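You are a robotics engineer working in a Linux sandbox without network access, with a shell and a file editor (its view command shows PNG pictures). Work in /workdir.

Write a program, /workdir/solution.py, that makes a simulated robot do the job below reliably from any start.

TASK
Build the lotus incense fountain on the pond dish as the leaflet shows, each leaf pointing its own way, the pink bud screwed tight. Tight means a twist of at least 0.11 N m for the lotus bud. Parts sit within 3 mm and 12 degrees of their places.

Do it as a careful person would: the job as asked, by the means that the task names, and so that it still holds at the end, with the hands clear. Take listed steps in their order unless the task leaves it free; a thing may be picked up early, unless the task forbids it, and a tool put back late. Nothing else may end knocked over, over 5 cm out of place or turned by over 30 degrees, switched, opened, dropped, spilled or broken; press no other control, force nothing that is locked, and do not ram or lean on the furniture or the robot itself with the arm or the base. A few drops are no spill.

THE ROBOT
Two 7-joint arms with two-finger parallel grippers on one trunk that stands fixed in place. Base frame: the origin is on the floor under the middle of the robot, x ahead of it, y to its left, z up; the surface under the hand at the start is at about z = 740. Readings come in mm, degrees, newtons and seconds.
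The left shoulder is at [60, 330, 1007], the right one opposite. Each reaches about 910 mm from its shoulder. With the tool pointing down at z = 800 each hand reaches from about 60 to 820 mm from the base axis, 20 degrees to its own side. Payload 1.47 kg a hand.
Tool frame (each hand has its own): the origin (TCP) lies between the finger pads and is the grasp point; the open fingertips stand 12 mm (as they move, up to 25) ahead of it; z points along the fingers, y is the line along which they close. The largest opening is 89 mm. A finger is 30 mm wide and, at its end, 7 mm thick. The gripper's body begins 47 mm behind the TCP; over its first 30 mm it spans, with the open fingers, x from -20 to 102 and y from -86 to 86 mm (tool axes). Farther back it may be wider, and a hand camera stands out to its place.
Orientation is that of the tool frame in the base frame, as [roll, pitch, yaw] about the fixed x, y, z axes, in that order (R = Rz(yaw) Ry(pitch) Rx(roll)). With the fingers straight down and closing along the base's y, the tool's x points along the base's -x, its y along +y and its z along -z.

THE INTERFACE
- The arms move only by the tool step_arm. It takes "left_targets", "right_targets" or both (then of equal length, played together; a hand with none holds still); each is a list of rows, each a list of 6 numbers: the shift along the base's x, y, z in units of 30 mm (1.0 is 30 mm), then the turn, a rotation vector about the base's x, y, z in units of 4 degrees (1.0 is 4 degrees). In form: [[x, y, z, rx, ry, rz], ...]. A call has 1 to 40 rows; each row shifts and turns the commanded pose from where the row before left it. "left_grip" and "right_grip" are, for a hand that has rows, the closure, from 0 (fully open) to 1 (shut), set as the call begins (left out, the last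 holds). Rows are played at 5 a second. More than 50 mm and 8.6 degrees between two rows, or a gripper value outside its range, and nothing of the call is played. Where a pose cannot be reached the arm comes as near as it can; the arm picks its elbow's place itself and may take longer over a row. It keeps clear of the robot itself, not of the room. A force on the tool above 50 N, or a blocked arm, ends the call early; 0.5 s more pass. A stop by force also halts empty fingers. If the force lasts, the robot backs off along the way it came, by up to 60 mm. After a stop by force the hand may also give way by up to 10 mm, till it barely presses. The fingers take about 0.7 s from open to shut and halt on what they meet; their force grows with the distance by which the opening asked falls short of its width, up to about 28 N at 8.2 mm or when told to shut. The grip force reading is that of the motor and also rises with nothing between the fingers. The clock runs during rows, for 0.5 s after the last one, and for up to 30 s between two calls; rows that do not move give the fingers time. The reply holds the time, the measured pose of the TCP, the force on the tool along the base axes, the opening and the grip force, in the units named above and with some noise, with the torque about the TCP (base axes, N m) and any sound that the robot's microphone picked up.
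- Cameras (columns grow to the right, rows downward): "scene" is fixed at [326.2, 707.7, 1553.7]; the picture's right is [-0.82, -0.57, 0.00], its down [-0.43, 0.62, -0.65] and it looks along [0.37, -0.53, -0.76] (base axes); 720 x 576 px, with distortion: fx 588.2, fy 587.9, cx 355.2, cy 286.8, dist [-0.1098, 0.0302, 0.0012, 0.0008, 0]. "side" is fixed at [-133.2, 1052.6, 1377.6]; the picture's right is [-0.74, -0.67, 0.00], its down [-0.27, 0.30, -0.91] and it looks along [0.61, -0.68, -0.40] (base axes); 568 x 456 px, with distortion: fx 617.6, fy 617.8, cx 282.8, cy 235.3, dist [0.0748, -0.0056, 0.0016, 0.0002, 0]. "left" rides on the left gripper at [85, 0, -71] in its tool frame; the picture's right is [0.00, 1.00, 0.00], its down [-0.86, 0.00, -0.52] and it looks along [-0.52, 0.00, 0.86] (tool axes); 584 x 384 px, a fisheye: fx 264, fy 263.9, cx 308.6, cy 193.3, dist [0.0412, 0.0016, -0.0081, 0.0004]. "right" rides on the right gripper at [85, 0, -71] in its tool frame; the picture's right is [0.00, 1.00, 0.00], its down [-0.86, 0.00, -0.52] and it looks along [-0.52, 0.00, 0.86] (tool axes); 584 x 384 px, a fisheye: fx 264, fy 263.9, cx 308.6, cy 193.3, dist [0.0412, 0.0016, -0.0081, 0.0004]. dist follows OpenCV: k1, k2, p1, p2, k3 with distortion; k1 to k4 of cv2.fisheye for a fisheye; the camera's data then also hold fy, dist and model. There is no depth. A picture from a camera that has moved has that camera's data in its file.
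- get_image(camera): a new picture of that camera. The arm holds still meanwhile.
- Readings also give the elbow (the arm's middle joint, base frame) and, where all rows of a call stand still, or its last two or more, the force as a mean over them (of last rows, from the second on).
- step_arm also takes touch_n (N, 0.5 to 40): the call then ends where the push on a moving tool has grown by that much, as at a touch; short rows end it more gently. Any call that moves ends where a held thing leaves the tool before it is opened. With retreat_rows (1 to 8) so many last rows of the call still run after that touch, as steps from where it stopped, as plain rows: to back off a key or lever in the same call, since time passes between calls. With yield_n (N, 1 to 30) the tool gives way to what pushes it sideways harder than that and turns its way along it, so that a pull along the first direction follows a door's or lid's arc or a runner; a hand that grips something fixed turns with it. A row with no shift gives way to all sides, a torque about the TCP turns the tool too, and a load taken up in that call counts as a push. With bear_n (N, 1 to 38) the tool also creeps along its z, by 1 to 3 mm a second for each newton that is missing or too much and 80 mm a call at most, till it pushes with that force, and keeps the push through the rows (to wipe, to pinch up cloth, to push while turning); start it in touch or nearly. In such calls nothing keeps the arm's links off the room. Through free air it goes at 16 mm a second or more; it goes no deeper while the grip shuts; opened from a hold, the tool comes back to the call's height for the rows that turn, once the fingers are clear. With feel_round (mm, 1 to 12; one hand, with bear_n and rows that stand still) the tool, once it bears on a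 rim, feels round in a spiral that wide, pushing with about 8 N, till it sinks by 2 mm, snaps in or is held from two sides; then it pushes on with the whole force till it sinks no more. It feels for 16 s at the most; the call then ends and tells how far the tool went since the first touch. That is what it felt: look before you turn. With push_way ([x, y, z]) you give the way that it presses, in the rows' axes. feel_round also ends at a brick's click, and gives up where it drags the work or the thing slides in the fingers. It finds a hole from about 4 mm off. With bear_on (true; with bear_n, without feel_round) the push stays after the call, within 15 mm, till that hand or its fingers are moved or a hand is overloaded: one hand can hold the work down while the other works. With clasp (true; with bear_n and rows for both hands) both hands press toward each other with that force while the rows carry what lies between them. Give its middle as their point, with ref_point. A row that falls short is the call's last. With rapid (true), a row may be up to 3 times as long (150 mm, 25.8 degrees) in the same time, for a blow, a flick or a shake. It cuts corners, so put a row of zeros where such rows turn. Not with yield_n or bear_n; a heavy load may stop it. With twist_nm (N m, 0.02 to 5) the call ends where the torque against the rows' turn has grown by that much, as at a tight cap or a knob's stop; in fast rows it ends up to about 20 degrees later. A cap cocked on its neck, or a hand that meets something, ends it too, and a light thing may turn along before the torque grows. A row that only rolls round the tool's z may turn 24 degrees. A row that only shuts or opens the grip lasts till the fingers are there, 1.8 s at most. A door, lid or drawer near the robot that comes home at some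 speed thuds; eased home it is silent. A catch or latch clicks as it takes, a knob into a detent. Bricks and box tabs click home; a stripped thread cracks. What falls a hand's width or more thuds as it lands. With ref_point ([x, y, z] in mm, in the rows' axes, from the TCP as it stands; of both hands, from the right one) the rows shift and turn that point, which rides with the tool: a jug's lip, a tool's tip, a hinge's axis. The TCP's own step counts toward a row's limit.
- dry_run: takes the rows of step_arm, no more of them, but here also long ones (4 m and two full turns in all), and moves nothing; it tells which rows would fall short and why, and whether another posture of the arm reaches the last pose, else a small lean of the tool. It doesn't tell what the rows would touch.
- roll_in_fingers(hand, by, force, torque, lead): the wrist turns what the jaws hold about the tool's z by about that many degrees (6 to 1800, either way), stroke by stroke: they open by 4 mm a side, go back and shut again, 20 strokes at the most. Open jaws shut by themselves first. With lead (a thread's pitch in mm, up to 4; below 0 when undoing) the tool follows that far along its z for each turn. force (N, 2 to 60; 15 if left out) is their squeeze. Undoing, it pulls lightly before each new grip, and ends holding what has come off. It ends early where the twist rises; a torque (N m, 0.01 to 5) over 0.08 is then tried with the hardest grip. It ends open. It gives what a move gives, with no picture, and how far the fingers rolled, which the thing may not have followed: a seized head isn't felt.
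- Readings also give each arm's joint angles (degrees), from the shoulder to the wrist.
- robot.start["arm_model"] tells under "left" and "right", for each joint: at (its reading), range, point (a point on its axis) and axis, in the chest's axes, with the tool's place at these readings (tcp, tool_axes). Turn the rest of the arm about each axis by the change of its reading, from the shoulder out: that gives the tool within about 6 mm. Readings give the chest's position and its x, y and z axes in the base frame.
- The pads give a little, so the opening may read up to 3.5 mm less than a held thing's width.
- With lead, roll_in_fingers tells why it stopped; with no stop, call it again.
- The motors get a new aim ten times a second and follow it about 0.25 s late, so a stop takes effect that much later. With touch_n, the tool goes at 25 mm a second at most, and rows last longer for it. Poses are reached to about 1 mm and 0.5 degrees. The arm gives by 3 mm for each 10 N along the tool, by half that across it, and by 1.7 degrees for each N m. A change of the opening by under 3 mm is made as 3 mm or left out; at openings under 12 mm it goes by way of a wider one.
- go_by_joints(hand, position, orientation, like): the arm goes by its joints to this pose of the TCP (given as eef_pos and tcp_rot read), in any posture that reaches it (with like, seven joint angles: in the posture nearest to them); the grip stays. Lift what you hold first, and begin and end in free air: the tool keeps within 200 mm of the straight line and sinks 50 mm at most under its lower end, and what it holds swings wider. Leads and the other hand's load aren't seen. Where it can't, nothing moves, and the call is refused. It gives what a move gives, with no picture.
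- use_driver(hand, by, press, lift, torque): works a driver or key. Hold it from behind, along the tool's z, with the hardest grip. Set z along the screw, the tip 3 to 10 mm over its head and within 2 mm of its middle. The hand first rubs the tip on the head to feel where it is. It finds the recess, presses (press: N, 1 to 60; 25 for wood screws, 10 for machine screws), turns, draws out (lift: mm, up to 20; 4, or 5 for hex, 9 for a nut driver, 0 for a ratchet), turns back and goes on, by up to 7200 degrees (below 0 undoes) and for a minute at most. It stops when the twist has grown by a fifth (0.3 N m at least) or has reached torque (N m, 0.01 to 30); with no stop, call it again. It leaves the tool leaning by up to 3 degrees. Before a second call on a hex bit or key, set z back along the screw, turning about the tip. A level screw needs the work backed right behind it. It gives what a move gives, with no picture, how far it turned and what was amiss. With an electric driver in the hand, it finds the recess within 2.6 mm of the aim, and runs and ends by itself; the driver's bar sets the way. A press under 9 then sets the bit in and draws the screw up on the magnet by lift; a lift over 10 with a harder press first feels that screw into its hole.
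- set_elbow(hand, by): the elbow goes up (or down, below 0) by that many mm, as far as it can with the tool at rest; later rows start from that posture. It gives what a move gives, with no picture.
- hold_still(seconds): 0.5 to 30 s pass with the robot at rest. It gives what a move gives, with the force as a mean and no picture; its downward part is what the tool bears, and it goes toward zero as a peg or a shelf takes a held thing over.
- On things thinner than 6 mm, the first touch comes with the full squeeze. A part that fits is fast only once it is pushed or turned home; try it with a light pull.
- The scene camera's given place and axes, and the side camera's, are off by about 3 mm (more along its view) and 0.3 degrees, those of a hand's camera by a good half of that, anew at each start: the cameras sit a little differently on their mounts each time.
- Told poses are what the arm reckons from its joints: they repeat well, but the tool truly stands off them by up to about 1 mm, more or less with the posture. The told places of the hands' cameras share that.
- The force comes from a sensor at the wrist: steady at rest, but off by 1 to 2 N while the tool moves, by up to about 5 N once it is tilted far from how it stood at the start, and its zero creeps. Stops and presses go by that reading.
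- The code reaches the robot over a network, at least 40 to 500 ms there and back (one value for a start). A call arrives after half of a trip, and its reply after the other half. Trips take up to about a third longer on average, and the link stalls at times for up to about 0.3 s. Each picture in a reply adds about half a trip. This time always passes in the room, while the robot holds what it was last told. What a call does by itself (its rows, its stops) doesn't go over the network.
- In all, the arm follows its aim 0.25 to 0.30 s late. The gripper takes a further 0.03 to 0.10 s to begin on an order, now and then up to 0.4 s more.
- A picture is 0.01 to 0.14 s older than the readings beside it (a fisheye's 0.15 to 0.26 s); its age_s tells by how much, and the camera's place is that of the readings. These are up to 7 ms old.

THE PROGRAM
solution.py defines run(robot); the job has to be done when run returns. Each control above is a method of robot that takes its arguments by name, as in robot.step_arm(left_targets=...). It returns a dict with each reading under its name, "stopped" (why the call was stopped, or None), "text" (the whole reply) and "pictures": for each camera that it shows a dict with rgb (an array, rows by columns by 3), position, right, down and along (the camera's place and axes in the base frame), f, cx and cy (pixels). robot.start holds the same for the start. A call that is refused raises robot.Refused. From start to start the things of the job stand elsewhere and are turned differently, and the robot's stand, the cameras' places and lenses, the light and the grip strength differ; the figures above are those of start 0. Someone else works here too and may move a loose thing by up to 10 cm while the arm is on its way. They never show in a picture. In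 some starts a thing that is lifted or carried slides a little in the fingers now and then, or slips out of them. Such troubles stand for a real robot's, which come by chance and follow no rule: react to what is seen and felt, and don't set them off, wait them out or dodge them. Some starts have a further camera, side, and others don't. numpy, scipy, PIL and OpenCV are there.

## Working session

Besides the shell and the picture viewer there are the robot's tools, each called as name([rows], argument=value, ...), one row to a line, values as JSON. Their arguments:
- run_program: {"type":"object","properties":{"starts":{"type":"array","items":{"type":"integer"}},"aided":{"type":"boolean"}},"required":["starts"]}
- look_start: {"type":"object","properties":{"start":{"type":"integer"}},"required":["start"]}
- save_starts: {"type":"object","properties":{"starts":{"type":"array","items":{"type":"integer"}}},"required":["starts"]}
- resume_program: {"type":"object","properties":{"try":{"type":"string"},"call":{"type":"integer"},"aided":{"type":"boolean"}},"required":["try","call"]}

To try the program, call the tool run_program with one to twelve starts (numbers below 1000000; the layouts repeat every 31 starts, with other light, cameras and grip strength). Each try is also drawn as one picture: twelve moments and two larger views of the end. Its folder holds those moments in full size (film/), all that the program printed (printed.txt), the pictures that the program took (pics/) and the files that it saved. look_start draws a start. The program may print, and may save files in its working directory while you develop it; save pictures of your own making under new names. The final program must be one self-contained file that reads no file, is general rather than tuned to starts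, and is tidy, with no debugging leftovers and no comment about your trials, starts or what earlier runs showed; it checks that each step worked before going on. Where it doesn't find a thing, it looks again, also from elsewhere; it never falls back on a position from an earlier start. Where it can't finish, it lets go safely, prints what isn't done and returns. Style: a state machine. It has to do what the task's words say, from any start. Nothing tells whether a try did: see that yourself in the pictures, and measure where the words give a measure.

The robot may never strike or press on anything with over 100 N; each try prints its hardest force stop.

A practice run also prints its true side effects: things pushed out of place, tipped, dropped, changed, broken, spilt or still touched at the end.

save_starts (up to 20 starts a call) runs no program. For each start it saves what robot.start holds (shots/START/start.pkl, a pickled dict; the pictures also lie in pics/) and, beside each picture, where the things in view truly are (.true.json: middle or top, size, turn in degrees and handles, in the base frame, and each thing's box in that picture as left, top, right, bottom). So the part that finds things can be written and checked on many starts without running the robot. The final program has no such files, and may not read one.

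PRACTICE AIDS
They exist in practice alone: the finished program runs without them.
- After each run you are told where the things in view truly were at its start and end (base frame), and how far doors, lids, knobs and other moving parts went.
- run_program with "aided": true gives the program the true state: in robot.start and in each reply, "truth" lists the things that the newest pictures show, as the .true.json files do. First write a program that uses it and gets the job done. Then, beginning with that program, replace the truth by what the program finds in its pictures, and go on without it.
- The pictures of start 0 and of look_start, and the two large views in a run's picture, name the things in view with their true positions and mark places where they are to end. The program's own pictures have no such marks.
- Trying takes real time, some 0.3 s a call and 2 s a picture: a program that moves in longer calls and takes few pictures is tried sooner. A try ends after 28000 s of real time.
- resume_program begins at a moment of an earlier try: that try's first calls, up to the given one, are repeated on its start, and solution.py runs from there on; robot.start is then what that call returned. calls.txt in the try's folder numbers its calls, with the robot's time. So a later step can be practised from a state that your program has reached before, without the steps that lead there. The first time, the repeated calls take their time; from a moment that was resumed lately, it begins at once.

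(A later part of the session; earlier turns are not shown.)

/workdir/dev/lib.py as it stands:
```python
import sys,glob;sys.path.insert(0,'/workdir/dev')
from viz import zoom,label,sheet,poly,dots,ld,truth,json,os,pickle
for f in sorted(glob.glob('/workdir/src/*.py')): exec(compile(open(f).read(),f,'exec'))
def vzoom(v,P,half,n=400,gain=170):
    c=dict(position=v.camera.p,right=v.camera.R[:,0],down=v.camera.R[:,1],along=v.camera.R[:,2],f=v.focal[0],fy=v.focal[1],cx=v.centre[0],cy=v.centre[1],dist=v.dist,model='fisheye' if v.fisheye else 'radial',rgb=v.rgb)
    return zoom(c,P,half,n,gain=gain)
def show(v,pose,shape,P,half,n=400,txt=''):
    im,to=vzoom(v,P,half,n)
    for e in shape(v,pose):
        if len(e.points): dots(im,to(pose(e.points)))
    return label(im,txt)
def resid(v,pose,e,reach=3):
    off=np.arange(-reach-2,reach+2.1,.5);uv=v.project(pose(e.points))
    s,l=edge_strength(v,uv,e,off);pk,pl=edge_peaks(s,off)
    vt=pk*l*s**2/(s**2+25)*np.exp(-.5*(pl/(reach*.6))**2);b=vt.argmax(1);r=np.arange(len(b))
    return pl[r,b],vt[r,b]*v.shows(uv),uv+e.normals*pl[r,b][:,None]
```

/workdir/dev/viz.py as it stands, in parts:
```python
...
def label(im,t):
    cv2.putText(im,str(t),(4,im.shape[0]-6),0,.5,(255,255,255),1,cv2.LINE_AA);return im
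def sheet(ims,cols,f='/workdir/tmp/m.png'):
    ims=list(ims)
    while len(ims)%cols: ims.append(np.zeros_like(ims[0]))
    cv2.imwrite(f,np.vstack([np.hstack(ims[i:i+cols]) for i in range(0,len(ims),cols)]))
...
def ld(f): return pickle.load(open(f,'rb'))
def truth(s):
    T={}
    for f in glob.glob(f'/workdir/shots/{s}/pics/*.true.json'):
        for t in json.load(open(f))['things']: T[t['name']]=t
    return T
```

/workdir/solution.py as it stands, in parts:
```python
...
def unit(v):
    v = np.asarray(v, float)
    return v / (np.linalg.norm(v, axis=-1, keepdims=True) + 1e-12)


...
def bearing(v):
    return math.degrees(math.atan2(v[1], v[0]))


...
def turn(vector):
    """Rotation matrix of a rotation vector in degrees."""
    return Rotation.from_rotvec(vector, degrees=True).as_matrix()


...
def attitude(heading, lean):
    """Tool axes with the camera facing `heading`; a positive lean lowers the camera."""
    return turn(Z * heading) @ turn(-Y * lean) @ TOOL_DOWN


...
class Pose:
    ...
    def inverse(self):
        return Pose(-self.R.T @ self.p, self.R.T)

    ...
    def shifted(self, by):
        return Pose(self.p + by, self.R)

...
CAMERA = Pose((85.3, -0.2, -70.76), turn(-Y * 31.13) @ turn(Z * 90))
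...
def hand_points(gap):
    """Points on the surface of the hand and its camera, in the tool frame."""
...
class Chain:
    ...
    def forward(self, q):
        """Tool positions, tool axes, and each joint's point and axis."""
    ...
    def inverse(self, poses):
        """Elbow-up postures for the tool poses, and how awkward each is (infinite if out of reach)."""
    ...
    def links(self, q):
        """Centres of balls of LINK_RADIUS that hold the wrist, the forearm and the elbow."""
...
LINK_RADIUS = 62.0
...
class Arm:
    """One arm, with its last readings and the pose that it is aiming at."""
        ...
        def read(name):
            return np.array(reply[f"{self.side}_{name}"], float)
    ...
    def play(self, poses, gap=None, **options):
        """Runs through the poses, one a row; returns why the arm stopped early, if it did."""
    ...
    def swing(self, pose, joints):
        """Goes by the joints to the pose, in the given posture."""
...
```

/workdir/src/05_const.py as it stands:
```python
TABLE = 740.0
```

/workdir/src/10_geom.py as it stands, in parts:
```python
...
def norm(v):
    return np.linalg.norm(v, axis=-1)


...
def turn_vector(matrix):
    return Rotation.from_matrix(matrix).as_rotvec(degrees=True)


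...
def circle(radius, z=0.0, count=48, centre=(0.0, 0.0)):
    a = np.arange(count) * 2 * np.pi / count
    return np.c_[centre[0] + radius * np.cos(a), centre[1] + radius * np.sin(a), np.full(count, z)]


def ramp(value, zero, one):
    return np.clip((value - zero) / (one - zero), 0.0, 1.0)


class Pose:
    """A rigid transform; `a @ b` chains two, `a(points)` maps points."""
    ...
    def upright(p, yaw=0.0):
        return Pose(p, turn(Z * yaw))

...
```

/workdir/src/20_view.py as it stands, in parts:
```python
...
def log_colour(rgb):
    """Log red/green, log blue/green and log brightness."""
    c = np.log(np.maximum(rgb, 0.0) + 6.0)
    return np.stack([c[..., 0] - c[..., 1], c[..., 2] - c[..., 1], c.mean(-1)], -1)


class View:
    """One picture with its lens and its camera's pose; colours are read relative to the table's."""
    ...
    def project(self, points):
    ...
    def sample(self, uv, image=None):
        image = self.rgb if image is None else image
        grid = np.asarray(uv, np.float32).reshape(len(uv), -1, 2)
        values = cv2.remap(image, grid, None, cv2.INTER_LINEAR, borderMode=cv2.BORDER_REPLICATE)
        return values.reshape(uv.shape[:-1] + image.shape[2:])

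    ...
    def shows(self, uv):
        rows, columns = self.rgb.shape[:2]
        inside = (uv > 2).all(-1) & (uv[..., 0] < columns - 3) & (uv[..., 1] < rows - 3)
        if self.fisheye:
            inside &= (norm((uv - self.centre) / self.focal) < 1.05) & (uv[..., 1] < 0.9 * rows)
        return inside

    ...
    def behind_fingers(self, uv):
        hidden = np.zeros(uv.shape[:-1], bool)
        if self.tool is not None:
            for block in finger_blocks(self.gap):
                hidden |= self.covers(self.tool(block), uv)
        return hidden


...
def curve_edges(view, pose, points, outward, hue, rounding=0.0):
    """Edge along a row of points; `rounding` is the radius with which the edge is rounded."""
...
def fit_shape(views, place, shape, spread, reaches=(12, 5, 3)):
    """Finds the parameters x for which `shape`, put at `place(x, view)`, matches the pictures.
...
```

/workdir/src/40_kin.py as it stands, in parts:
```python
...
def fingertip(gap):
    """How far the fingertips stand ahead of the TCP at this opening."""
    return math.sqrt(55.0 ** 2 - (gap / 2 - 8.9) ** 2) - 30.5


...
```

```bash
cd /workdir; cat $(ls -d runs/* | tail -1)/log.txt | grep -v left_
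```

```text
swing 5.5 [0.1 0.1 0.2] [ 0. -0.  0.] [ 0.8 -0.1 -0.4] [0.05 0.09 0.07] cam [-0.11  0.48  0.38] [ 0.04 -0.08  0.01]
hold 6.8 [-0.1  0.2  0. ] [ 0. -0.  0.] [ 1.  -0.4 -0.3] [0.07 0.11 0.09] cam [-0.12  0.38  0.4 ] [ 0.04 -0.1   0.01]
hold 8.2 [-0.1  0.2 -0.1] [ 0. -0.  0.] [ 1.1 -0.3 -0.2] [0.06 0.13 0.1 ] cam [-0.12  0.38  0.39] [ 0.04 -0.09  0.01]
hold 9.5 [-0.1  0.2 -0.1] [ 0. -0.  0.] [ 1.1 -0.2 -0.4] [0.05 0.13 0.09] cam [-0.12  0.38  0.39] [ 0.04 -0.1   0.01]
hold 10.8 [-0.1  0.2 -0.1] [ 0. -0.  0.] [ 1.2 -0.3 -0.3] [0.06 0.14 0.11] cam [-0.12  0.38  0.39] [ 0.04 -0.09  0.01]
[0.3, 0, 0] 12.0 [-0.4  0.2 -0.1] [ 0. -0.  0.] [ 1.2 -0.3 -0.3] [0.06 0.13 0.1 ] cam [-0.42  0.38  0.39] [ 0.04 -0.1   0.01]
[0.3, 0, 0] 13.1 [-0.7  0.2 -0.1] [ 0. -0.  0.] [ 1.2 -0.3 -0.4] [0.07 0.12 0.11] cam [-0.72  0.38  0.39] [ 0.04 -0.1   0.01]
[0, 0.3, 0] 14.3 [-0.7 -0.1 -0.1] [ 0. -0.  0.] [ 1.1 -0.3 -0.1] [0.05 0.13 0.1 ] cam [-0.72  0.08  0.39] [ 0.04 -0.1   0.01]
[0, -0.6, 0] 15.5 [ 0.4 -0.4  0. ] [ 0. -0.  0.] [ 1.2 -0.4 -0.3] [0.08 0.13 0.12] cam [ 0.43 -0.34  0.3 ] [ 0.04 -0.1  -0.01]
[-1, 0, 0] 16.7 [ 0.5 -0.5  0. ] [ 0. -0.  0.] [ 1.4 -0.6 -0.2] [0.09 0.15 0.13] cam [ 0.26 -0.11  0.41] [ 0.04 -0.11  0.03]
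[0, 0, -1] 17.8 [ 0.7 -0.5 -0.3] [ 0. -0.  0.] [ 1.5 -0.5 -0.4] [0.1  0.16 0.14] cam [ 0.36 -0.31  0.35] [ 0.02 -0.07  0.03]
[0, 0, -3] 19.0 [-0.5 -0.5 -0.6] [0.03 0.07 0.06] [ 1.4 -0.8 -0.2] [0.11 0.16 0.15] cam [-0.56 -0.3  -0.12] [ 0.05 -0.07  0.04]
('down', 1) 26.0 [0.1 0.1 0.3] [ 0. -0.  0.] [ 1.2 -0.7 -0.3] [0.1  0.13 0.12] cam [ 0.19 -0.02  0.84] [ 0.07 -0.1   0.01]
hold 27.3 [0.1 0.1 0.4] [ 0. -0.  0.] [ 1.2 -0.6 -0.3] [0.1  0.13 0.12] cam [ 0.18 -0.02  0.94] [ 0.06 -0.11  0.01]
('down', 4) 29.9 [-0.4 -0.  -0.9] [0.03 0.07 0.06] [ 1.1 -0.6 -0.2] [0.09 0.13 0.12] cam [-0.44 -0.01 -0.42] [ 0.05 -0.06  0.02]
hold 31.2 [-0.2 -0.2 -0.6] [ 0. -0.  0.] [ 1.2 -0.6 -0.2] [0.08 0.14 0.12] cam [-0.31 -0.02 -0.2 ] [ 0.05 -0.09  0.01]
('down', 30) 32.4 [0.3 0.5 0. ] [ 0.  -0.   0.1] [ 1.5 -0.2 -0.2] [0.03 0.16 0.14] cam [-0.12  0.12 -0.36] [ 0.06 -0.12  0.07]
hold 33.7 [-0.1  0.1 -0.5] [ 0. -0.  0.] [ 1.6 -0.4 -0.6] [0.11 0.17 0.15] cam [-0.22 -0.02 -0.4 ] [ 0.05 -0.09  0.01]
far 35.7 [0.1 0.1 0. ] [-0.09  0.03  0.1 ] [ 1.5 -0.4 -0.6] [0.09 0.16 0.13] cam [-0.17 -0.1   0.24] [ 0.03 -0.06  0.04]
hold 37.0 [-0.1 -0.2 -0.3] [0. 0. 0.] [ 1.4 -0.5 -0.6] [0.1  0.16 0.13] cam [-0.22 -0.22  0.14] [ 0.06 -0.1   0.02]
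hold 38.4 [-0.1 -0.2 -0.3] [0. 0. 0.] [ 1.4 -0.4 -0.5] [0.08 0.15 0.13] cam [-0.22 -0.12  0.14] [ 0.06 -0.1   0.02]
('touch', None) 41.4 [-0.2 -0.   0. ] [0. 0. 0.] [ 1.2 -0.5 -0.5] [0.1  0.13 0.11]
('touch', None) 44.1 [ 0.1  0.1 -0.2] [0. 0. 0.] [ 1.6 -0.7 -0.3] [0.1  0.18 0.16]
('touch', None) 46.8 [ 0.2  0.4 -0.8] [0. 0. 0.] [ 1.3 -0.6 -0.3] [0.1  0.15 0.13]
('touch', None) 49.5 [ 0.5  0.2 -0.7] [0. 0. 0.] [ 0.9 -0.6 -0.2] [0.08 0.11 0.09]
time: 51.1
right_eef_pos: [580.1, -160.1, 905.6]
right_tcp_rot: [180.0, 38.0, -110.0]
right_force: [1.1, -0.6, -0.3]
right_mean force: [1.02, -0.59, -0.25]
right_ft_torque: [0.09, 0.12, 0.11]
right_finger_gap: 88.8
right_grip_force: 0.1
right_joint angles: [11.0, 10.3, -2.0, 122.5, 55.5, 41.2, 77.7]
right_elbow: [162.0, -312.0, 1285.9]
chest position: [-0.1, -0.0, 1007.0]
chest axes: [[1.0, 0.0, 0.0], [0.0, 1.0, 0.0], [0.0, 0.0, 1.0]]
```

```bash
cd /workdir; cat > src/25_hues.py <<'E'
# ---------------------------------------------------------------- colours
# Each takes log red/green, log blue/green and log brightness relative to the table top.

def wooden(a, b, light):
    return ramp(np.abs(a), 0.11, 0.07) * ramp(np.abs(b + 0.04), 0.2, 0.14) * ramp(light, -1.3, -1.0)


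def dark(a, b, light):
    return ramp(light, -0.3, -0.7)


def red(a, b, light):
    return ramp(a, 0.18, 0.42) * ramp(b, -0.35, -0.15) * ramp(light, 0.15, -0.15)


def black(a, b, light):
    return ramp(light, -0.2, -0.6) * ramp(np.abs(a + 0.08), 0.3, 0.17) * ramp(np.abs(b - 0.2), 0.3, 0.17)


def blue(a, b, light):
    return ramp(b, 0.38, 0.58) * ramp(a + b, -0.15, 0.05)


def green(a, b, light):
    return ramp(a, -0.22, -0.42) * ramp(b, 0.2, 0.0)


def lime(a, b, light):
    return ramp(a, -0.1, -0.24) * ramp(a, -0.6, -0.47) * ramp(b, -0.05, -0.25)


def yellow(a, b, light):
    return ramp(b, -0.25, -0.6) * ramp(np.abs(a - 0.14), 0.33, 0.2)


def white(a, b, light):
    return ramp(np.abs(b - 0.31), 0.2, 0.1) * ramp(np.abs(a + 0.14), 0.13, 0.07) * ramp(light, -0.45, 0.0)


def pink(a, b, light):
    return ramp(a, -0.06, 0.08) * ramp(b, 0.12, 0.26) * ramp(light - 0.5 * a, -0.6, -0.35)


def teal(a, b, light):
    return ramp(a, -0.25, -0.5) * ramp(b, 0.08, 0.2) * ramp(a + b, 0.05, -0.15)


def brass(a, b, light):
    return ramp(b, -0.1, -0.4) * ramp(a, -0.3, -0.1)


def pink_or_lime(a, b, light):
    return np.maximum(pink(a, b, light), ramp(a, -0.1, -0.24) * ramp(b, 0.1, -0.1))


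def not_teal(a, b, light):
    return 1.0 - teal(a, b, light)


E
cat > src/50_room.py <<'E'
# ---------------------------------------------------------------- the table from above

CELL = 2.5
GRID = np.moveaxis(np.mgrid[100:1250:CELL, -950:1000:CELL], 0, -1)
MARGINS = (3.0, 8.0, 16.0, 30.0)
WALL_HEIGHT = 2000.0


def cell_of(points):
    index = np.rint((np.asarray(points)[..., :2] - GRID[0, 0]) / CELL).astype(int)
    return np.clip(index[..., 0], 0, GRID.shape[0] - 1), np.clip(index[..., 1], 0, GRID.shape[1] - 1)


def disc_kernel(radius):
    size = 2 * int(round(radius / CELL)) + 1
    return cv2.getStructuringElement(cv2.MORPH_ELLIPSE, (size, size))


def hue_picture(view, hue):
    colours = log_colour(cv2.GaussianBlur(view.rgb, (0, 0), 0.7)) - view.wood
    return hue(*np.moveaxis(colours, -1, 0)).astype(np.float32)


def sightings(views, hue, radius, height, where):
    """Places, best first, at which the views show a patch of this hue and size at this height."""
    inner = disc_kernel(0.85 * radius).astype(np.float32)
    ring = disc_kernel(1.25 * radius + 16).astype(np.float32)
    cv2.circle(ring, (len(ring) // 2,) * 2, int((1.25 * radius + 6) / CELL), 0, -1)
    total, weights = np.zeros(GRID.shape[:2]), np.full(GRID.shape[:2], 0.2)
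    plane = np.dstack([GRID, np.full(GRID.shape[:2], TABLE + height)])
    for view in views:
        uv = view.project(plane)
        seen = view.shows(uv) & ~view.behind_fingers(uv)
        share = view.sample(uv, hue_picture(view, hue)) * seen
        match = cv2.filter2D(share, -1, inner / inner.sum()) - 1.5 * cv2.filter2D(share, -1, ring / ring.sum())
        weight = seen * np.minimum(view.focal[0] / norm(plane - view.camera.p), 1.0)
        total += weight * np.maximum(match, 0)
        weights += weight
    score = total / weights * where
    found = []
    while len(found) < 4 and score.max() > 0.14:
        best = np.unravel_index(score.argmax(), score.shape)
        found.append((plane[best], score[best]))
        score[norm(GRID - GRID[best]) < 2 * radius + 15] = 0
    return found


def carve(views):
    """Height of whatever stands on the table: a place is empty where a view sees wood through it."""
    wood = [cv2.morphologyEx(hue_picture(v, wooden), cv2.MORPH_CLOSE, np.ones((3, 3))) for v in views]
    wood = [cv2.morphologyEx(w, cv2.MORPH_OPEN, np.ones((7, 7))) for w in wood]
    coarse = GRID[::2, ::2]
    heights = np.full(coarse.shape[:2], WALL_HEIGHT, np.float32)
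    for height in (90, 60, 45, 30, 20, 10, 0):
        plane = np.dstack([coarse, np.full(coarse.shape[:2], TABLE + height)])
        for view, picture in zip(views, wood):
            uv = view.project(plane)
            heights[view.shows(uv) & (view.sample(uv, picture) > 0.5)] = height
    return cv2.resize(cv2.medianBlur(heights, 3), GRID.shape[1::-1], interpolation=cv2.INTER_NEAREST)


E
cat >> dev/lib.py <<'E'
def start_views(s):
    st=ld(f'/workdir/shots/{s}/start.pkl');out=[]
    for h,p in st['pictures'].items():
        if h in('left','right'):
            out.append(View(p,Pose(st[h+'_eef_pos'],Rotation.from_euler('xyz',st[h+'_tcp_rot'],degrees=True).as_matrix()),st[h+'_finger_gap']))
        else: out.append(View(p))
    return st,out
E
cat > /tmp/a.py <<'E'
import sys,time;sys.path.insert(0,'dev')
from lib import *
dish=json.load(open('dev/dish.json'))
ims=[]
for s in range(31):
    st,V=start_views(s);T=truth(s);T.setdefault('pond dish',{'centre':dish[str(s)]})
    V=V[:3] if s%2 else V
    t=time.time();H=carve(V);o=f'{s} '
    if s<12: ims.append(label(cv2.resize(cv2.applyColorMap((np.minimum(H,120)*2).astype(np.uint8),cv2.COLORMAP_JET)[::-1,::-1],None,fx=.5,fy=.5),s))
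    for n,hue,r,h in [('pond dish',teal,88,18),('pond frog',lime,12,33),('red bead',red,12,10),('black bead',black,12,10),('blue bead',blue,12,10),('green lotus leaf',green,48,8),('yellow lotus leaf',yellow,40,8),('white lotus leaf',white,33,8),('lotus bud',pink,14,15)]:
        f=sightings(V,hue,r,h,(GRID[...,0]>290))
        e=[norm(p[:2]-T[n]['centre'][:2]) for p,_ in f]
        if not f or e[0]>10 or f[0][1]<.4 or (len(f)>1 and f[1][1]>.7*f[0][1]): o+=f'| {n} '+' '.join(f'{x:.0f}:{sc:.2f}' for x,(p,sc) in zip(e[:2],f))
    print(o,round(time.time()-t,1))
sheet(ims,4)
E
python3 /tmp/a.py
```

```text
0 | pond dish 15:0.76| black bead 1:0.67 322:0.55| blue bead 0:0.75 594:0.63 3.4
1 | pond dish 15:0.75| black bead 5:0.71 390:0.61| blue bead 3:0.77 755:0.69| white lotus leaf 1:0.87 272:0.64 3.1
2 | pond dish 16:0.73| red bead 1:0.77 1351:0.57| blue bead 4:0.60 703:0.58 3.4
3 | pond dish 13:0.78| black bead 0:0.75 376:0.62| blue bead 1:0.76 437:0.61 2.9
4 | pond dish 15:0.77| black bead 2:0.70 197:0.64 3.4
5 | pond dish 23:0.67| black bead 138:0.61 3:0.57| blue bead 951:0.59 3:0.50| green lotus leaf 10:0.88 2.9
6 | pond dish 10:0.77| black bead 15:0.60 353:0.46| blue bead 4:0.67 740:0.56| green lotus leaf 10:0.91| white lotus leaf 4:0.87 245:0.62 3.4
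7 | pond dish 12:0.67| blue bead 3:0.75 785:0.54 2.8
8 | blue bead 837:0.58 955:0.56 3.3
9 | pond dish 13:0.76| black bead 2:0.79 136:0.57 2.9
10 | pond dish 16:0.69 545:0.14| black bead 1:0.64 264:0.48 3.2
11 | pond dish 13:0.75| red bead 4:0.76 1222:0.55| blue bead 4:0.79 734:0.58| green lotus leaf 10:0.89 2.9
12 | pond dish 25:0.73| blue bead 1:0.82 651:0.60 3.4
13 | pond dish 23:0.65| black bead 3:0.57 328:0.53| blue bead 1:0.67 591:0.64 2.7
14 | pond dish 12:0.72| black bead 2:0.73 279:0.54| blue bead 2:0.68 713:0.54 3.3
15 | pond dish 13:0.72| black bead 2:0.77 359:0.67 2.8
16 | pond dish 16:0.77| black bead 0:0.67 147:0.60| blue bead 1:0.67 878:0.65 3.3
17 | pond dish 10:0.66| black bead 6:0.80 379:0.68| green lotus leaf 10:0.90 2.9
18 | pond dish 13:0.80| green lotus leaf 13:0.90 507:0.18 3.2
19 | black bead 1:0.69 356:0.63| blue bead 4:0.85 646:0.70 2.8
20 | pond dish 15:0.68| blue bead 0:0.72 508:0.67 3.2
21 | black bead 5:0.63 268:0.58| blue bead 4:0.66 733:0.64| yellow lotus leaf 11:0.83| white lotus leaf 3:0.79 326:0.57| lotus bud 14:0.63 458:0.58 2.6
22 | pond dish 20:0.71| pond frog 2:0.51 1194:0.40| black bead 3:0.62 278:0.53| blue bead 1:0.68 873:0.64| yellow lotus leaf 11:0.75| white lotus leaf 4:0.85 321:0.60 3.2
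23 | pond dish 11:0.78| black bead 4:0.80 167:0.64| blue bead 4:0.83 499:0.59 2.8
24 | pond dish 16:0.72| black bead 241:0.64 5:0.56| blue bead 1:0.66 486:0.63 3.1
25 | pond dish 11:0.77| black bead 5:0.66 378:0.52| blue bead 7:0.76 760:0.64 2.8
26 | pond dish 16:0.77| black bead 445:0.74 3:0.57| blue bead 2:0.62 912:0.46 3.0
27 | pond dish 15:0.67| black bead 1:0.82 226:0.72| blue bead 1:0.78 440:0.57 2.8
28 | pond dish 13:0.78| black bead 4:0.66 526:0.49| blue bead 2:0.75 728:0.69 3.1
29 | pond dish 12:0.79| blue bead 713:0.65 3:0.62| green lotus leaf 13:0.90 2.9
30 | pond dish 15:0.74| blue bead 1:0.80 488:0.57 3.4
```

View /workdir/tmp/m.png

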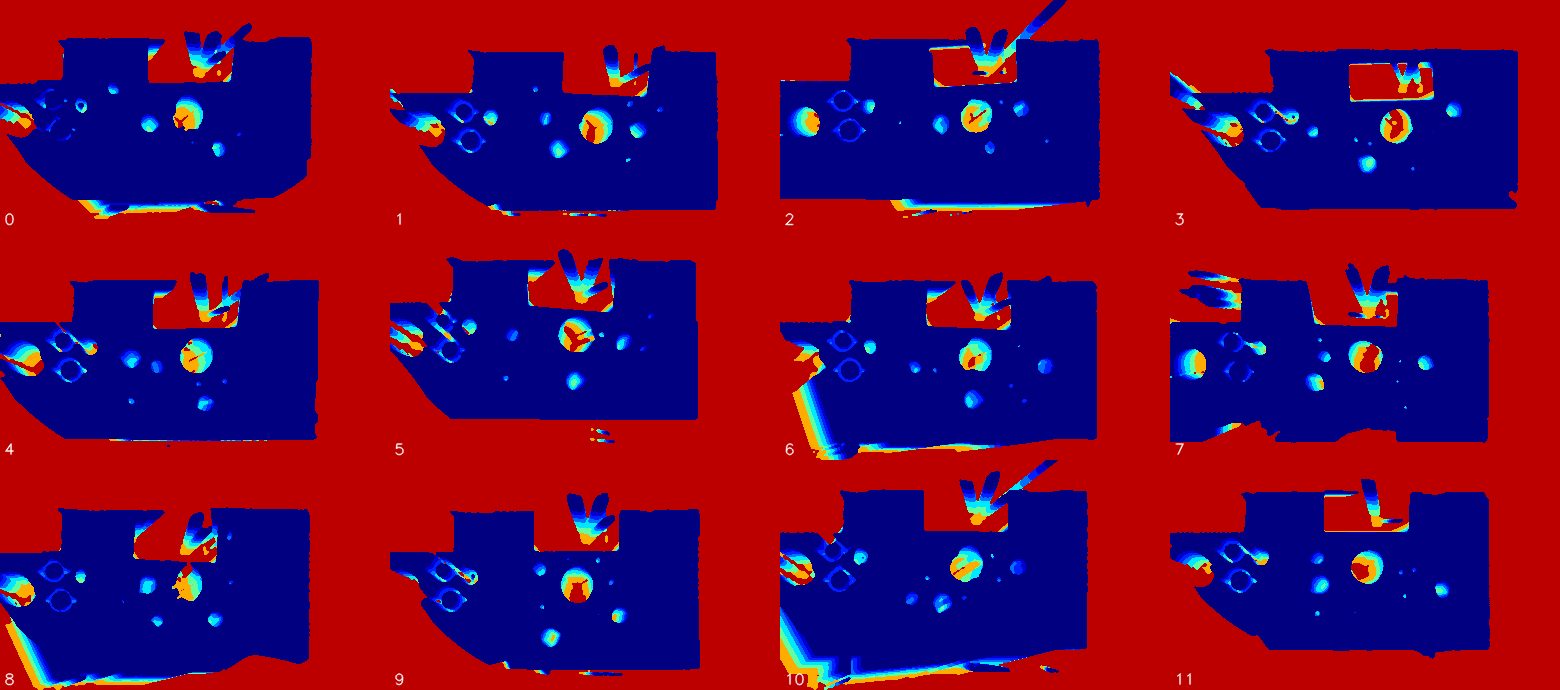

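```bash
cd /workdir; python3 - <<'E'
s=open('src/50_room.py').read()
s=s.replace('''def sightings(''','''def patch_sizes(mask):
    """For each pixel of the mask, the number of pixels in the patch that it belongs to."""
    _, labels, stats, _ = cv2.connectedComponentsWithStats(mask.astype(np.uint8))
    return stats[labels, cv2.CC_STAT_AREA] * mask


def sightings(''')
s=s.replace('''        weight = seen *''','''        match[patch_sizes(share > 0.4) * CELL ** 2 > 3 * np.pi * (radius + 4) ** 2] = 0
        weight = seen *''')
s=s.replace('''    wood = [cv2.morphologyEx(w, cv2.MORPH_OPEN, np.ones((7, 7))) for w in wood]
''','''    wood = [np.float32(patch_sizes(cv2.morphologyEx(w, cv2.MORPH_OPEN, np.ones((5, 5))) > 0.5) > 4000) for w in wood]
''')
s+='''def map_surroundings(views):
    """The heights of the things on the table and of the walls, and where the table top is bare."""
    heights = carve(views)
    sizes = patch_sizes(heights == 0)
    bare = sizes == sizes.max()
    x, y = GRID[..., 0], GRID[..., 1]
    bare_before = np.maximum.accumulate(np.where(bare, x, -np.inf), axis=0)
    leaning_card = np.minimum(15 + 1.8 * (x - bare_before), LEAFLET_HEIGHT)
    heights = np.where(np.isfinite(bare_before), np.minimum(heights, leaning_card), 0)
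    heights[(x > np.percentile(x[bare], 99.8)) | (y < np.percentile(y[bare], 0.2))] = WALL_HEIGHT
    return heights.astype(np.float32), bare


class Room:
    """What a hand has to keep clear of: a height map, upright cylinders (x, y, radius, top) and balls."""

    def __init__(self, heights, cylinders, balls):
        heights = heights.copy()
        for x, y, radius, top in cylinders:
            near = norm(GRID - (x, y)) <= radius
            heights[near] = np.maximum(heights[near], top - TABLE)
        grown = [cv2.dilate(heights, disc_kernel(margin)) for margin in MARGINS]
        self.floors = [TABLE + g + 0.6 * margin * (g > 0) for g, margin in zip(grown, MARGINS)]
        wider = cv2.dilate(grown[-1], disc_kernel(22))
        widest = cv2.dilate(wider, disc_kernel(15))
        self.link_floor = TABLE + np.maximum.reduce([grown[-1] + LINK_RADIUS, wider + 50, widest + 25])
        self.balls = balls

    def crowding(self, points):
        """For each set of points, 0 if it has plenty of room, more if less, and infinite if it collides."""
        cells = cell_of(points)
        tight = np.array([(points[..., 2] < floor[cells]).any(-1) for floor in self.floors])
        cost = np.where(tight[0], np.inf, np.array([3.0, 1.2, 0.4]) @ tight[1:])
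        return np.where(self.meets_balls(points[:, ::7], 30), np.inf, cost)

    def meets_balls(self, points, radius):
        return (norm(points[:, :, None] - self.balls[:, :3]) < self.balls[:, 3] + radius).any((1, 2))

    def links_collide(self, links):
        return (links[..., 2] < self.link_floor[cell_of(links)]).any(-1) | self.meets_balls(links, LINK_RADIUS + 20)

    def rate(self, chain, poses, shape):
        """Postures for the tool poses and their costs; `shape` holds the hand's points in the tool frame."""
        q, cost = chain.inverse(poses)
        good = np.flatnonzero(np.isfinite(cost))
        if len(good):
            cost[good] += self.crowding(np.array([poses[i](shape) for i in good]))
            cost[good[self.links_collide(chain.links(q[good]))]] = np.inf
        return q, cost

    def rate_swing(self, chain, start, end, shape):
        """Cost of going from one posture straight to another."""
        q = np.linspace(start, end, int(np.abs((end - start) * (3, 3, 2, 2, 1, 1, 0.5)).max() / 3) + 4)[1:-1]
        p, R, _, _ = chain.forward(q)
        if self.links_collide(chain.links(q)).any():
            return np.inf
        return self.crowding(shape @ R.transpose(0, 2, 1) + p[:, None]).max()


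def raised(chain, pose, height):
    """The tool pose lifted to this height, and drawn toward the shoulder if the arm needs that."""
    inward = unit((chain.shoulder - pose.p) * (1, 1, 0))
    poses = [pose.shifted(Z * max(height - pose.p[2], 0) + inward * d) for d in range(0, 161, 20)]
    q, strain = chain.inverse(poses)
    best = int(np.argmin(strain + 0.5 * np.arange(len(poses))))
    return [(poses[best], q[best])] if np.isfinite(strain[best]) else []


def routes(room, arm, goal, joints, shape):
    """Clear ways to the goal, best first, each a list of (tool pose, posture)."""
    ways = [[]]
    for height in (870.0, 990.0, 1060.0):
        up, over = raised(arm.chain, arm.pose, height), raised(arm.chain, goal, height)
        ways += [up, over, up + over]
    folded = np.array([arm.joints, joints])
    folded[:, 0] = [arm.joints[0] + arm.joints[2], joints[0]]
    folded[:, 1:6] = (-15, 0, 120, 0, 70)
    p, R, _, _ = arm.chain.forward(folded)
    ways.append(up + [(Pose(*pose), q) for *pose, q in zip(p, R, folded)] + over)
    rated = []
    for way in ways:
        way = way + [(goal, joints)]
        stops = [arm.joints] + [q for _, q in way]
        cost = max(room.rate_swing(arm.chain, a, b, shape) for a, b in zip(stops, stops[1:]))
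        if np.isfinite(cost):
            rated.append((cost + 0.25 * len(way) + np.abs(np.diff(stops, axis=0)).sum() / 1000, way))
    return [way for _, way in sorted(rated, key=lambda pair: pair[0])]


def viewpoint(target, heading, lean, elevation, distance):
    """Tool pose from which the hand's camera sees the target from this elevation and distance."""
    R = attitude(heading, lean)
    sight = turn(Z * heading) @ turn(Y * elevation) @ X
    return Pose(target - distance * sight - R @ CAMERA.p, R)


'''
s=s.replace("WALL_HEIGHT = 2000.0\n","WALL_HEIGHT = 2000.0\nLEAFLET_HEIGHT = 275.0\n")
open('src/50_room.py','w').write(s)
E
cat > dev/e5.py <<'E'
import pickle
def run(robot):
    np.set_printoptions(suppress=True,precision=2,linewidth=170)
    arms=[Arm(robot,'left'),Arm(robot,'right')]
    P=robot.start['pictures']
    V=[View(P[k]) for k in P if k in('scene','side')]+[View(P[a.side],a.pose,a.gap) for a in arms]
    T={t['name']:np.array(t['centre']) for t in robot.start['truth']}
    H,bare=map_surroundings(V)
    cyl=[]
    for t in robot.start['truth']:
        c=t['centre'];r=max(t['size'][:2])/2
        if t['name']=='leaflet': continue
        H[norm(GRID-c[:2])<r+25]=0
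        cyl.append((c[0],c[1],r,t['foot_top_z'][1] if 'dish' not in t['name'] else 770))
    d=T['pond dish'];cyl.append((d[0],d[1],12,917))
    balls=np.array([[0,0,0,1.]])
    room=Room(H,cyl,balls);shape=hand_points(89);data=[]
    def go(a,pose,q):
        for way in routes(room,a,pose,q,shape)[:3]:
            try:
                for p,j in way: a.swing(p,j)
                return True
            except robot.Refused as e: print('refused',e)
        print('no route')
    def snap(a,tag):
        a.play([a.aim]*2)
        data.append(dict(tag=tag,side=a.side,pic=robot.get_image(camera=a.side)['pictures'][a.side],p=a.pose.p,R=a.pose.R,gap=a.gap))
    def park(a):
        s=1 if a.side=='left' else -1
        p=Pose((330,330*s,1040),attitude(-45*s,0));go(a,p,a.chain.inverse([p])[0][0])
    for a in arms: park(a);snap(a,('park',))
    T['tip']=np.r_[d[:2],908];T['seat']=np.r_[d[:2]+(-40,-25),755]
    for a,names in zip(arms,(['green lotus leaf','white lotus leaf','lotus bud','black bead','tip'],['yellow lotus leaf','pond frog','red bead','blue bead','tip','seat'])):
        for n in names:
            az=bearing(T[n]-a.chain.shoulder)
            for h in ((35,110,180,250,325) if 'bead' not in n else (60,)):
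                for lean,el,dist in ((-15,90,135),(15,50,130),(38,25,135)):
                    if n=='seat': dist+=60
                    p=viewpoint(T[n],az+h,lean,el,dist);q,c=room.rate(a.chain,[p],shape)
                    if c[0]<np.inf and go(a,p,q[0]): snap(a,(n,h,el))
        park(a)
    pickle.dump(data,open('data.pkl','wb'));print(len(data))
E
cat src/*.py dev/e5.py > solution.py
```

```text
(no output)
```

run_program(starts=[4,7,23], aided=true)

```text
start 4: the program ran to its end; ended at 520 s after 414 calls; force stops 0; side effects: none; picture: runs/007_start4/film.png
truly, at the start (base frame, mm): pond frog middle [636.0, -175.0, 762.0], turned -67.0 degrees; red bead middle [490.0, -124.0, 748.0], turned 162.0 degrees; green lotus leaf middle [605.0, 348.0, 753.0], turned 85.0 degrees; black bead middle [664.0, 206.0, 748.0], turned 106.0 degrees; yellow lotus leaf middle [379.0, -24.0, 753.0], turned 117.0 degrees; blue bead middle [477.0, 5.0, 748.0], turned 59.0 degrees; white lotus leaf middle [560.0, 211.0, 753.0], turned -140.0 degrees; lotus bud middle [389.0, 339.0, 754.0], turned 43.0 degrees; pond dish middle [610.0, 20.0, 828.0], turned -90.0 degrees
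truly, at the end (base frame, mm): pond frog middle [636.0, -175.0, 762.0], turned -67.0 degrees; red bead middle [490.0, -124.0, 748.0], turned 162.0 degrees; green lotus leaf middle [605.0, 348.0, 753.0], turned 85.0 degrees; black bead middle [664.0, 206.0, 748.0], turned 106.0 degrees; yellow lotus leaf middle [379.0, -24.0, 753.0], turned 117.0 degrees; blue bead middle [477.0, 5.0, 748.0], turned 59.0 degrees; white lotus leaf middle [560.0, 211.0, 753.0], turned -140.0 degrees; lotus bud middle [389.0, 339.0, 754.0], turned 43.0 degrees
111

start 7: the program ran to its end; ended at 652 s after 392 calls; force stops 0; side effects: none; picture: runs/007_start7/film.png
truly, at the start (base frame, mm): pond frog middle [592.0, -148.0, 762.0], turned -127.0 degrees; red bead middle [495.0, -141.0, 748.0], turned -144.0 degrees; green lotus leaf middle [487.0, 266.0, 753.0], turned -128.0 degrees; black bead middle [603.0, 338.0, 748.0], turned 107.0 degrees; yellow lotus leaf middle [585.0, -281.0, 753.0], turned -109.0 degrees; blue bead middle [365.0, -183.0, 748.0], turned -47.0 degrees; white lotus leaf middle [617.0, 224.0, 753.0], turned 103.0 degrees; lotus bud middle [699.0, 243.0, 754.0], turned 144.0 degrees; pond dish middle [610.0, 20.0, 828.0], turned -90.0 degrees
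truly, at the end (base frame, mm): pond frog middle [592.0, -148.0, 762.0], turned -127.0 degrees; red bead middle [495.0, -141.0, 748.0], turned -144.0 degrees; green lotus leaf middle [479.0, 180.0, 754.0], turned -123.0 degrees; black bead middle [603.0, 338.0, 748.0], turned 107.0 degrees; yellow lotus leaf middle [585.0, -281.0, 753.0], turned -109.0 degrees; blue bead middle [365.0, -183.0, 748.0], turned -47.0 degrees; white lotus leaf middle [617.0, 224.0, 753.0], turned 103.0 degrees; lotus bud middle [699.0, 243.0, 754.0], turned 144.0 degrees
107

start 23: the program ran to its end; ended at 471 s after 415 calls; force stops 0; side effects: none; picture: runs/007_start23/film.png
truly, at the start (base frame, mm): pond frog middle [626.0, -283.0, 762.0], turned -126.0 degrees; red bead middle [613.0, -202.0, 748.0], turned -154.0 degrees; green lotus leaf middle [452.0, 220.0, 753.0], turned -7.0 degrees; black bead middle [539.0, 109.0, 748.0], turned -167.0 degrees; yellow lotus leaf middle [503.0, -208.0, 753.0], turned -137.0 degrees; blue bead middle [482.0, 33.0, 748.0], turned 98.0 degrees; white lotus leaf middle [672.0, 210.0, 753.0], turned -3.0 degrees; lotus bud middle [593.0, 397.0, 754.0], turned 129.0 degrees; pond dish middle [610.0, -30.0, 828.0], turned -90.0 degrees
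truly, at the end (base frame, mm): pond frog middle [562.0, -293.0, 762.0], turned -128.0 degrees; red bead middle [613.0, -202.0, 748.0], turned -154.0 degrees; green lotus leaf middle [452.0, 220.0, 753.0], turned -7.0 degrees; black bead middle [539.0, 109.0, 748.0], turned -167.0 degrees; yellow lotus leaf middle [503.0, -208.0, 753.0], turned -137.0 degrees; blue bead middle [482.0, 33.0, 748.0], turned 98.0 degrees; white lotus leaf middle [672.0, 210.0, 753.0], turned -3.0 degrees; lotus bud middle [593.0, 397.0, 754.0], turned 129.0 degrees
111
```

```bash
cd /workdir; cat > src/30_shapes.py <<'E'
# ---------------------------------------------------------------- the shapes of the kit
# A part's frame has its origin in the middle of its underside, on the axis of its hole, and z up.

def finger_shape(view, pose):
    inner, tip = view.gap / 2 + FP[0], fingertip(view.gap) + FP[1]
    lines = [((11, inner, tip), (-11, inner, tip), (0, -1, 1), 12),
             ((-15+FP[2], inner, tip - 4), (-15+FP[2], inner, tip - 30), (-1, -1, 0), 14),
             ((14.2+FP[3], inner + 2, tip - 0.8), (14.2+FP[3], inner + 5, tip - 0.8), (1, 0, 1), 6),
             ((15, inner + 6.5+FP[4], tip - 3), (15, inner + 6.5+FP[4], tip - 9), (1, 1, 0), 6)]
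    return [curve_edges(view, pose, np.linspace(a, b, count) * mirror, np.multiply(outward, mirror), dark)
            for a, b, outward, count in lines for mirror in ((1, 1, 1), (1, -1, 1))]
FP=np.zeros(5)

def camera_mount(views):
    """How a hand's camera really sits, from where its pictures show the fingers."""
    def place(x, view):
        return view.camera @ Pose(x[:3], turn(x[3:])).inverse @ view.camera.inverse @ view.tool
    fit = fit_shape(views, place, finger_shape, [1.3, 1.3, 2.5, 0.15, 0.15, 0.15])
    return Pose(fit.x[:3], turn(fit.x[3:]))


E
cat >> dev/lib.py <<'E'
def dataset(run,s):
    D=ld(f'/workdir/runs/{run}_start{s}/data.pkl');st,SV=start_views(s);out=[];mounts={}
    for side in('left','right'):
        sv=SV[list(st['pictures']).index(side)];off=sv.camera.inverse@sv.tool
        def mk(d,m=Pose()):
            v=View(d['pic'],wood=sv.wood);v.tool=v.camera@off;v.gap=d['gap'];v.told=v.camera;v.camera=v.camera@m;v.tag=d['tag'];v.side=side;v.s=s;return v
        ds=[d for d in D if d['side']==side]
        m=camera_mount([sv,mk(ds[0])]);mounts[side]=m
        out+=[mk(d,m) for d in ds]
    return out,mounts
E
cat > /tmp/a.py <<'E'
import sys,time;sys.path.insert(0,'dev')
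from lib import *
for s in (7,23,4):
  V,M=dataset('007',s)
  for k,m in M.items():
    xs=[]
    for v in [v for v in V if v.side==k][::4]: mm=camera_mount([v]);xs.append(np.r_[mm.p,turn_vector(mm.R)])
    print(s,k,m.p,turn_vector(m.R),np.mean(xs,0),np.std(xs,0))
T=truth(4);ims=[]
for n in('green lotus leaf','yellow lotus leaf','white lotus leaf'):
    t=T[n];P=Pose.upright(np.r_[t['centre'][:2],749],t['yaw']);R=t['size'][1]/2
    v=[v for v in V if v.tag[0]==n and v.tag[2]==90][0]
    hue={'g':green,'y':yellow,'w':white}[n[0]]
    a=np.radians(np.arange(0,360,1.));r=np.arange(.8,1.35,.002)*R
    W=P(np.stack([-R*.125+r*np.cos(a)[:,None],r*np.sin(a)[:,None],0*r*a[:,None]],-1))
    im=v.sample(v.project(W)).transpose(1,0,2)[::-1,:,::-1]
    ims.append(cv2.resize(np.roll((255*(im/170).clip(0,1)**.75).astype(np.uint8),180,1),(1440,275)))
sheet(ims,1)
ims=[label(vzoom(v,[585,5,755],60,360)[0],v.tag) for v in V if v.tag[0]=='seat'][:8]
sheet(ims,4,'tmp/m2.png');cv2.imwrite('tmp/m.png',np.vstack([cv2.imread('tmp/m.png'),cv2.imread('tmp/m2.png')]))
E
python3 /tmp/a.py
```

```text
7 left [1.07 0.6  3.7 ] [-0.1   0.05 -0.02] [-0.04 -0.09  0.   -0.04  0.02  0.02] [0.03 0.04 0.08 0.01 0.01 0.03]
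7 right [2.57 1.75 5.44] [-0.1   0.04 -0.06] [-0.02 -0.07  0.03 -0.05  0.01  0.03] [0.06 0.07 0.07 0.01 0.02 0.03]
23 left [1.35 0.81 2.21] [-0.08  0.06 -0.16] [-0.03 -0.07  0.02 -0.03  0.01 -0.01] [0.04 0.06 0.04 0.01 0.01 0.03]
23 right [ 1.4   0.45 -2.29] [-0.11  0.02 -0.15] [ 0.   -0.1   0.02 -0.04 -0.   -0.03] [0.03 0.04 0.04 0.01 0.01 0.03]
4 left [1.01 0.23 0.92] [-0.11  0.04 -0.02] [ 0.03 -0.03  0.07 -0.05 -0.    0.  ] [0.06 0.07 0.08 0.01 0.02 0.04]
4 right [-0.29  1.95 -1.97] [-0.14 -0.    0.05] [ 0.01 -0.09 -0.   -0.04  0.    0.01] [0.03 0.02 0.09 0.01 0.01 0.02]
```

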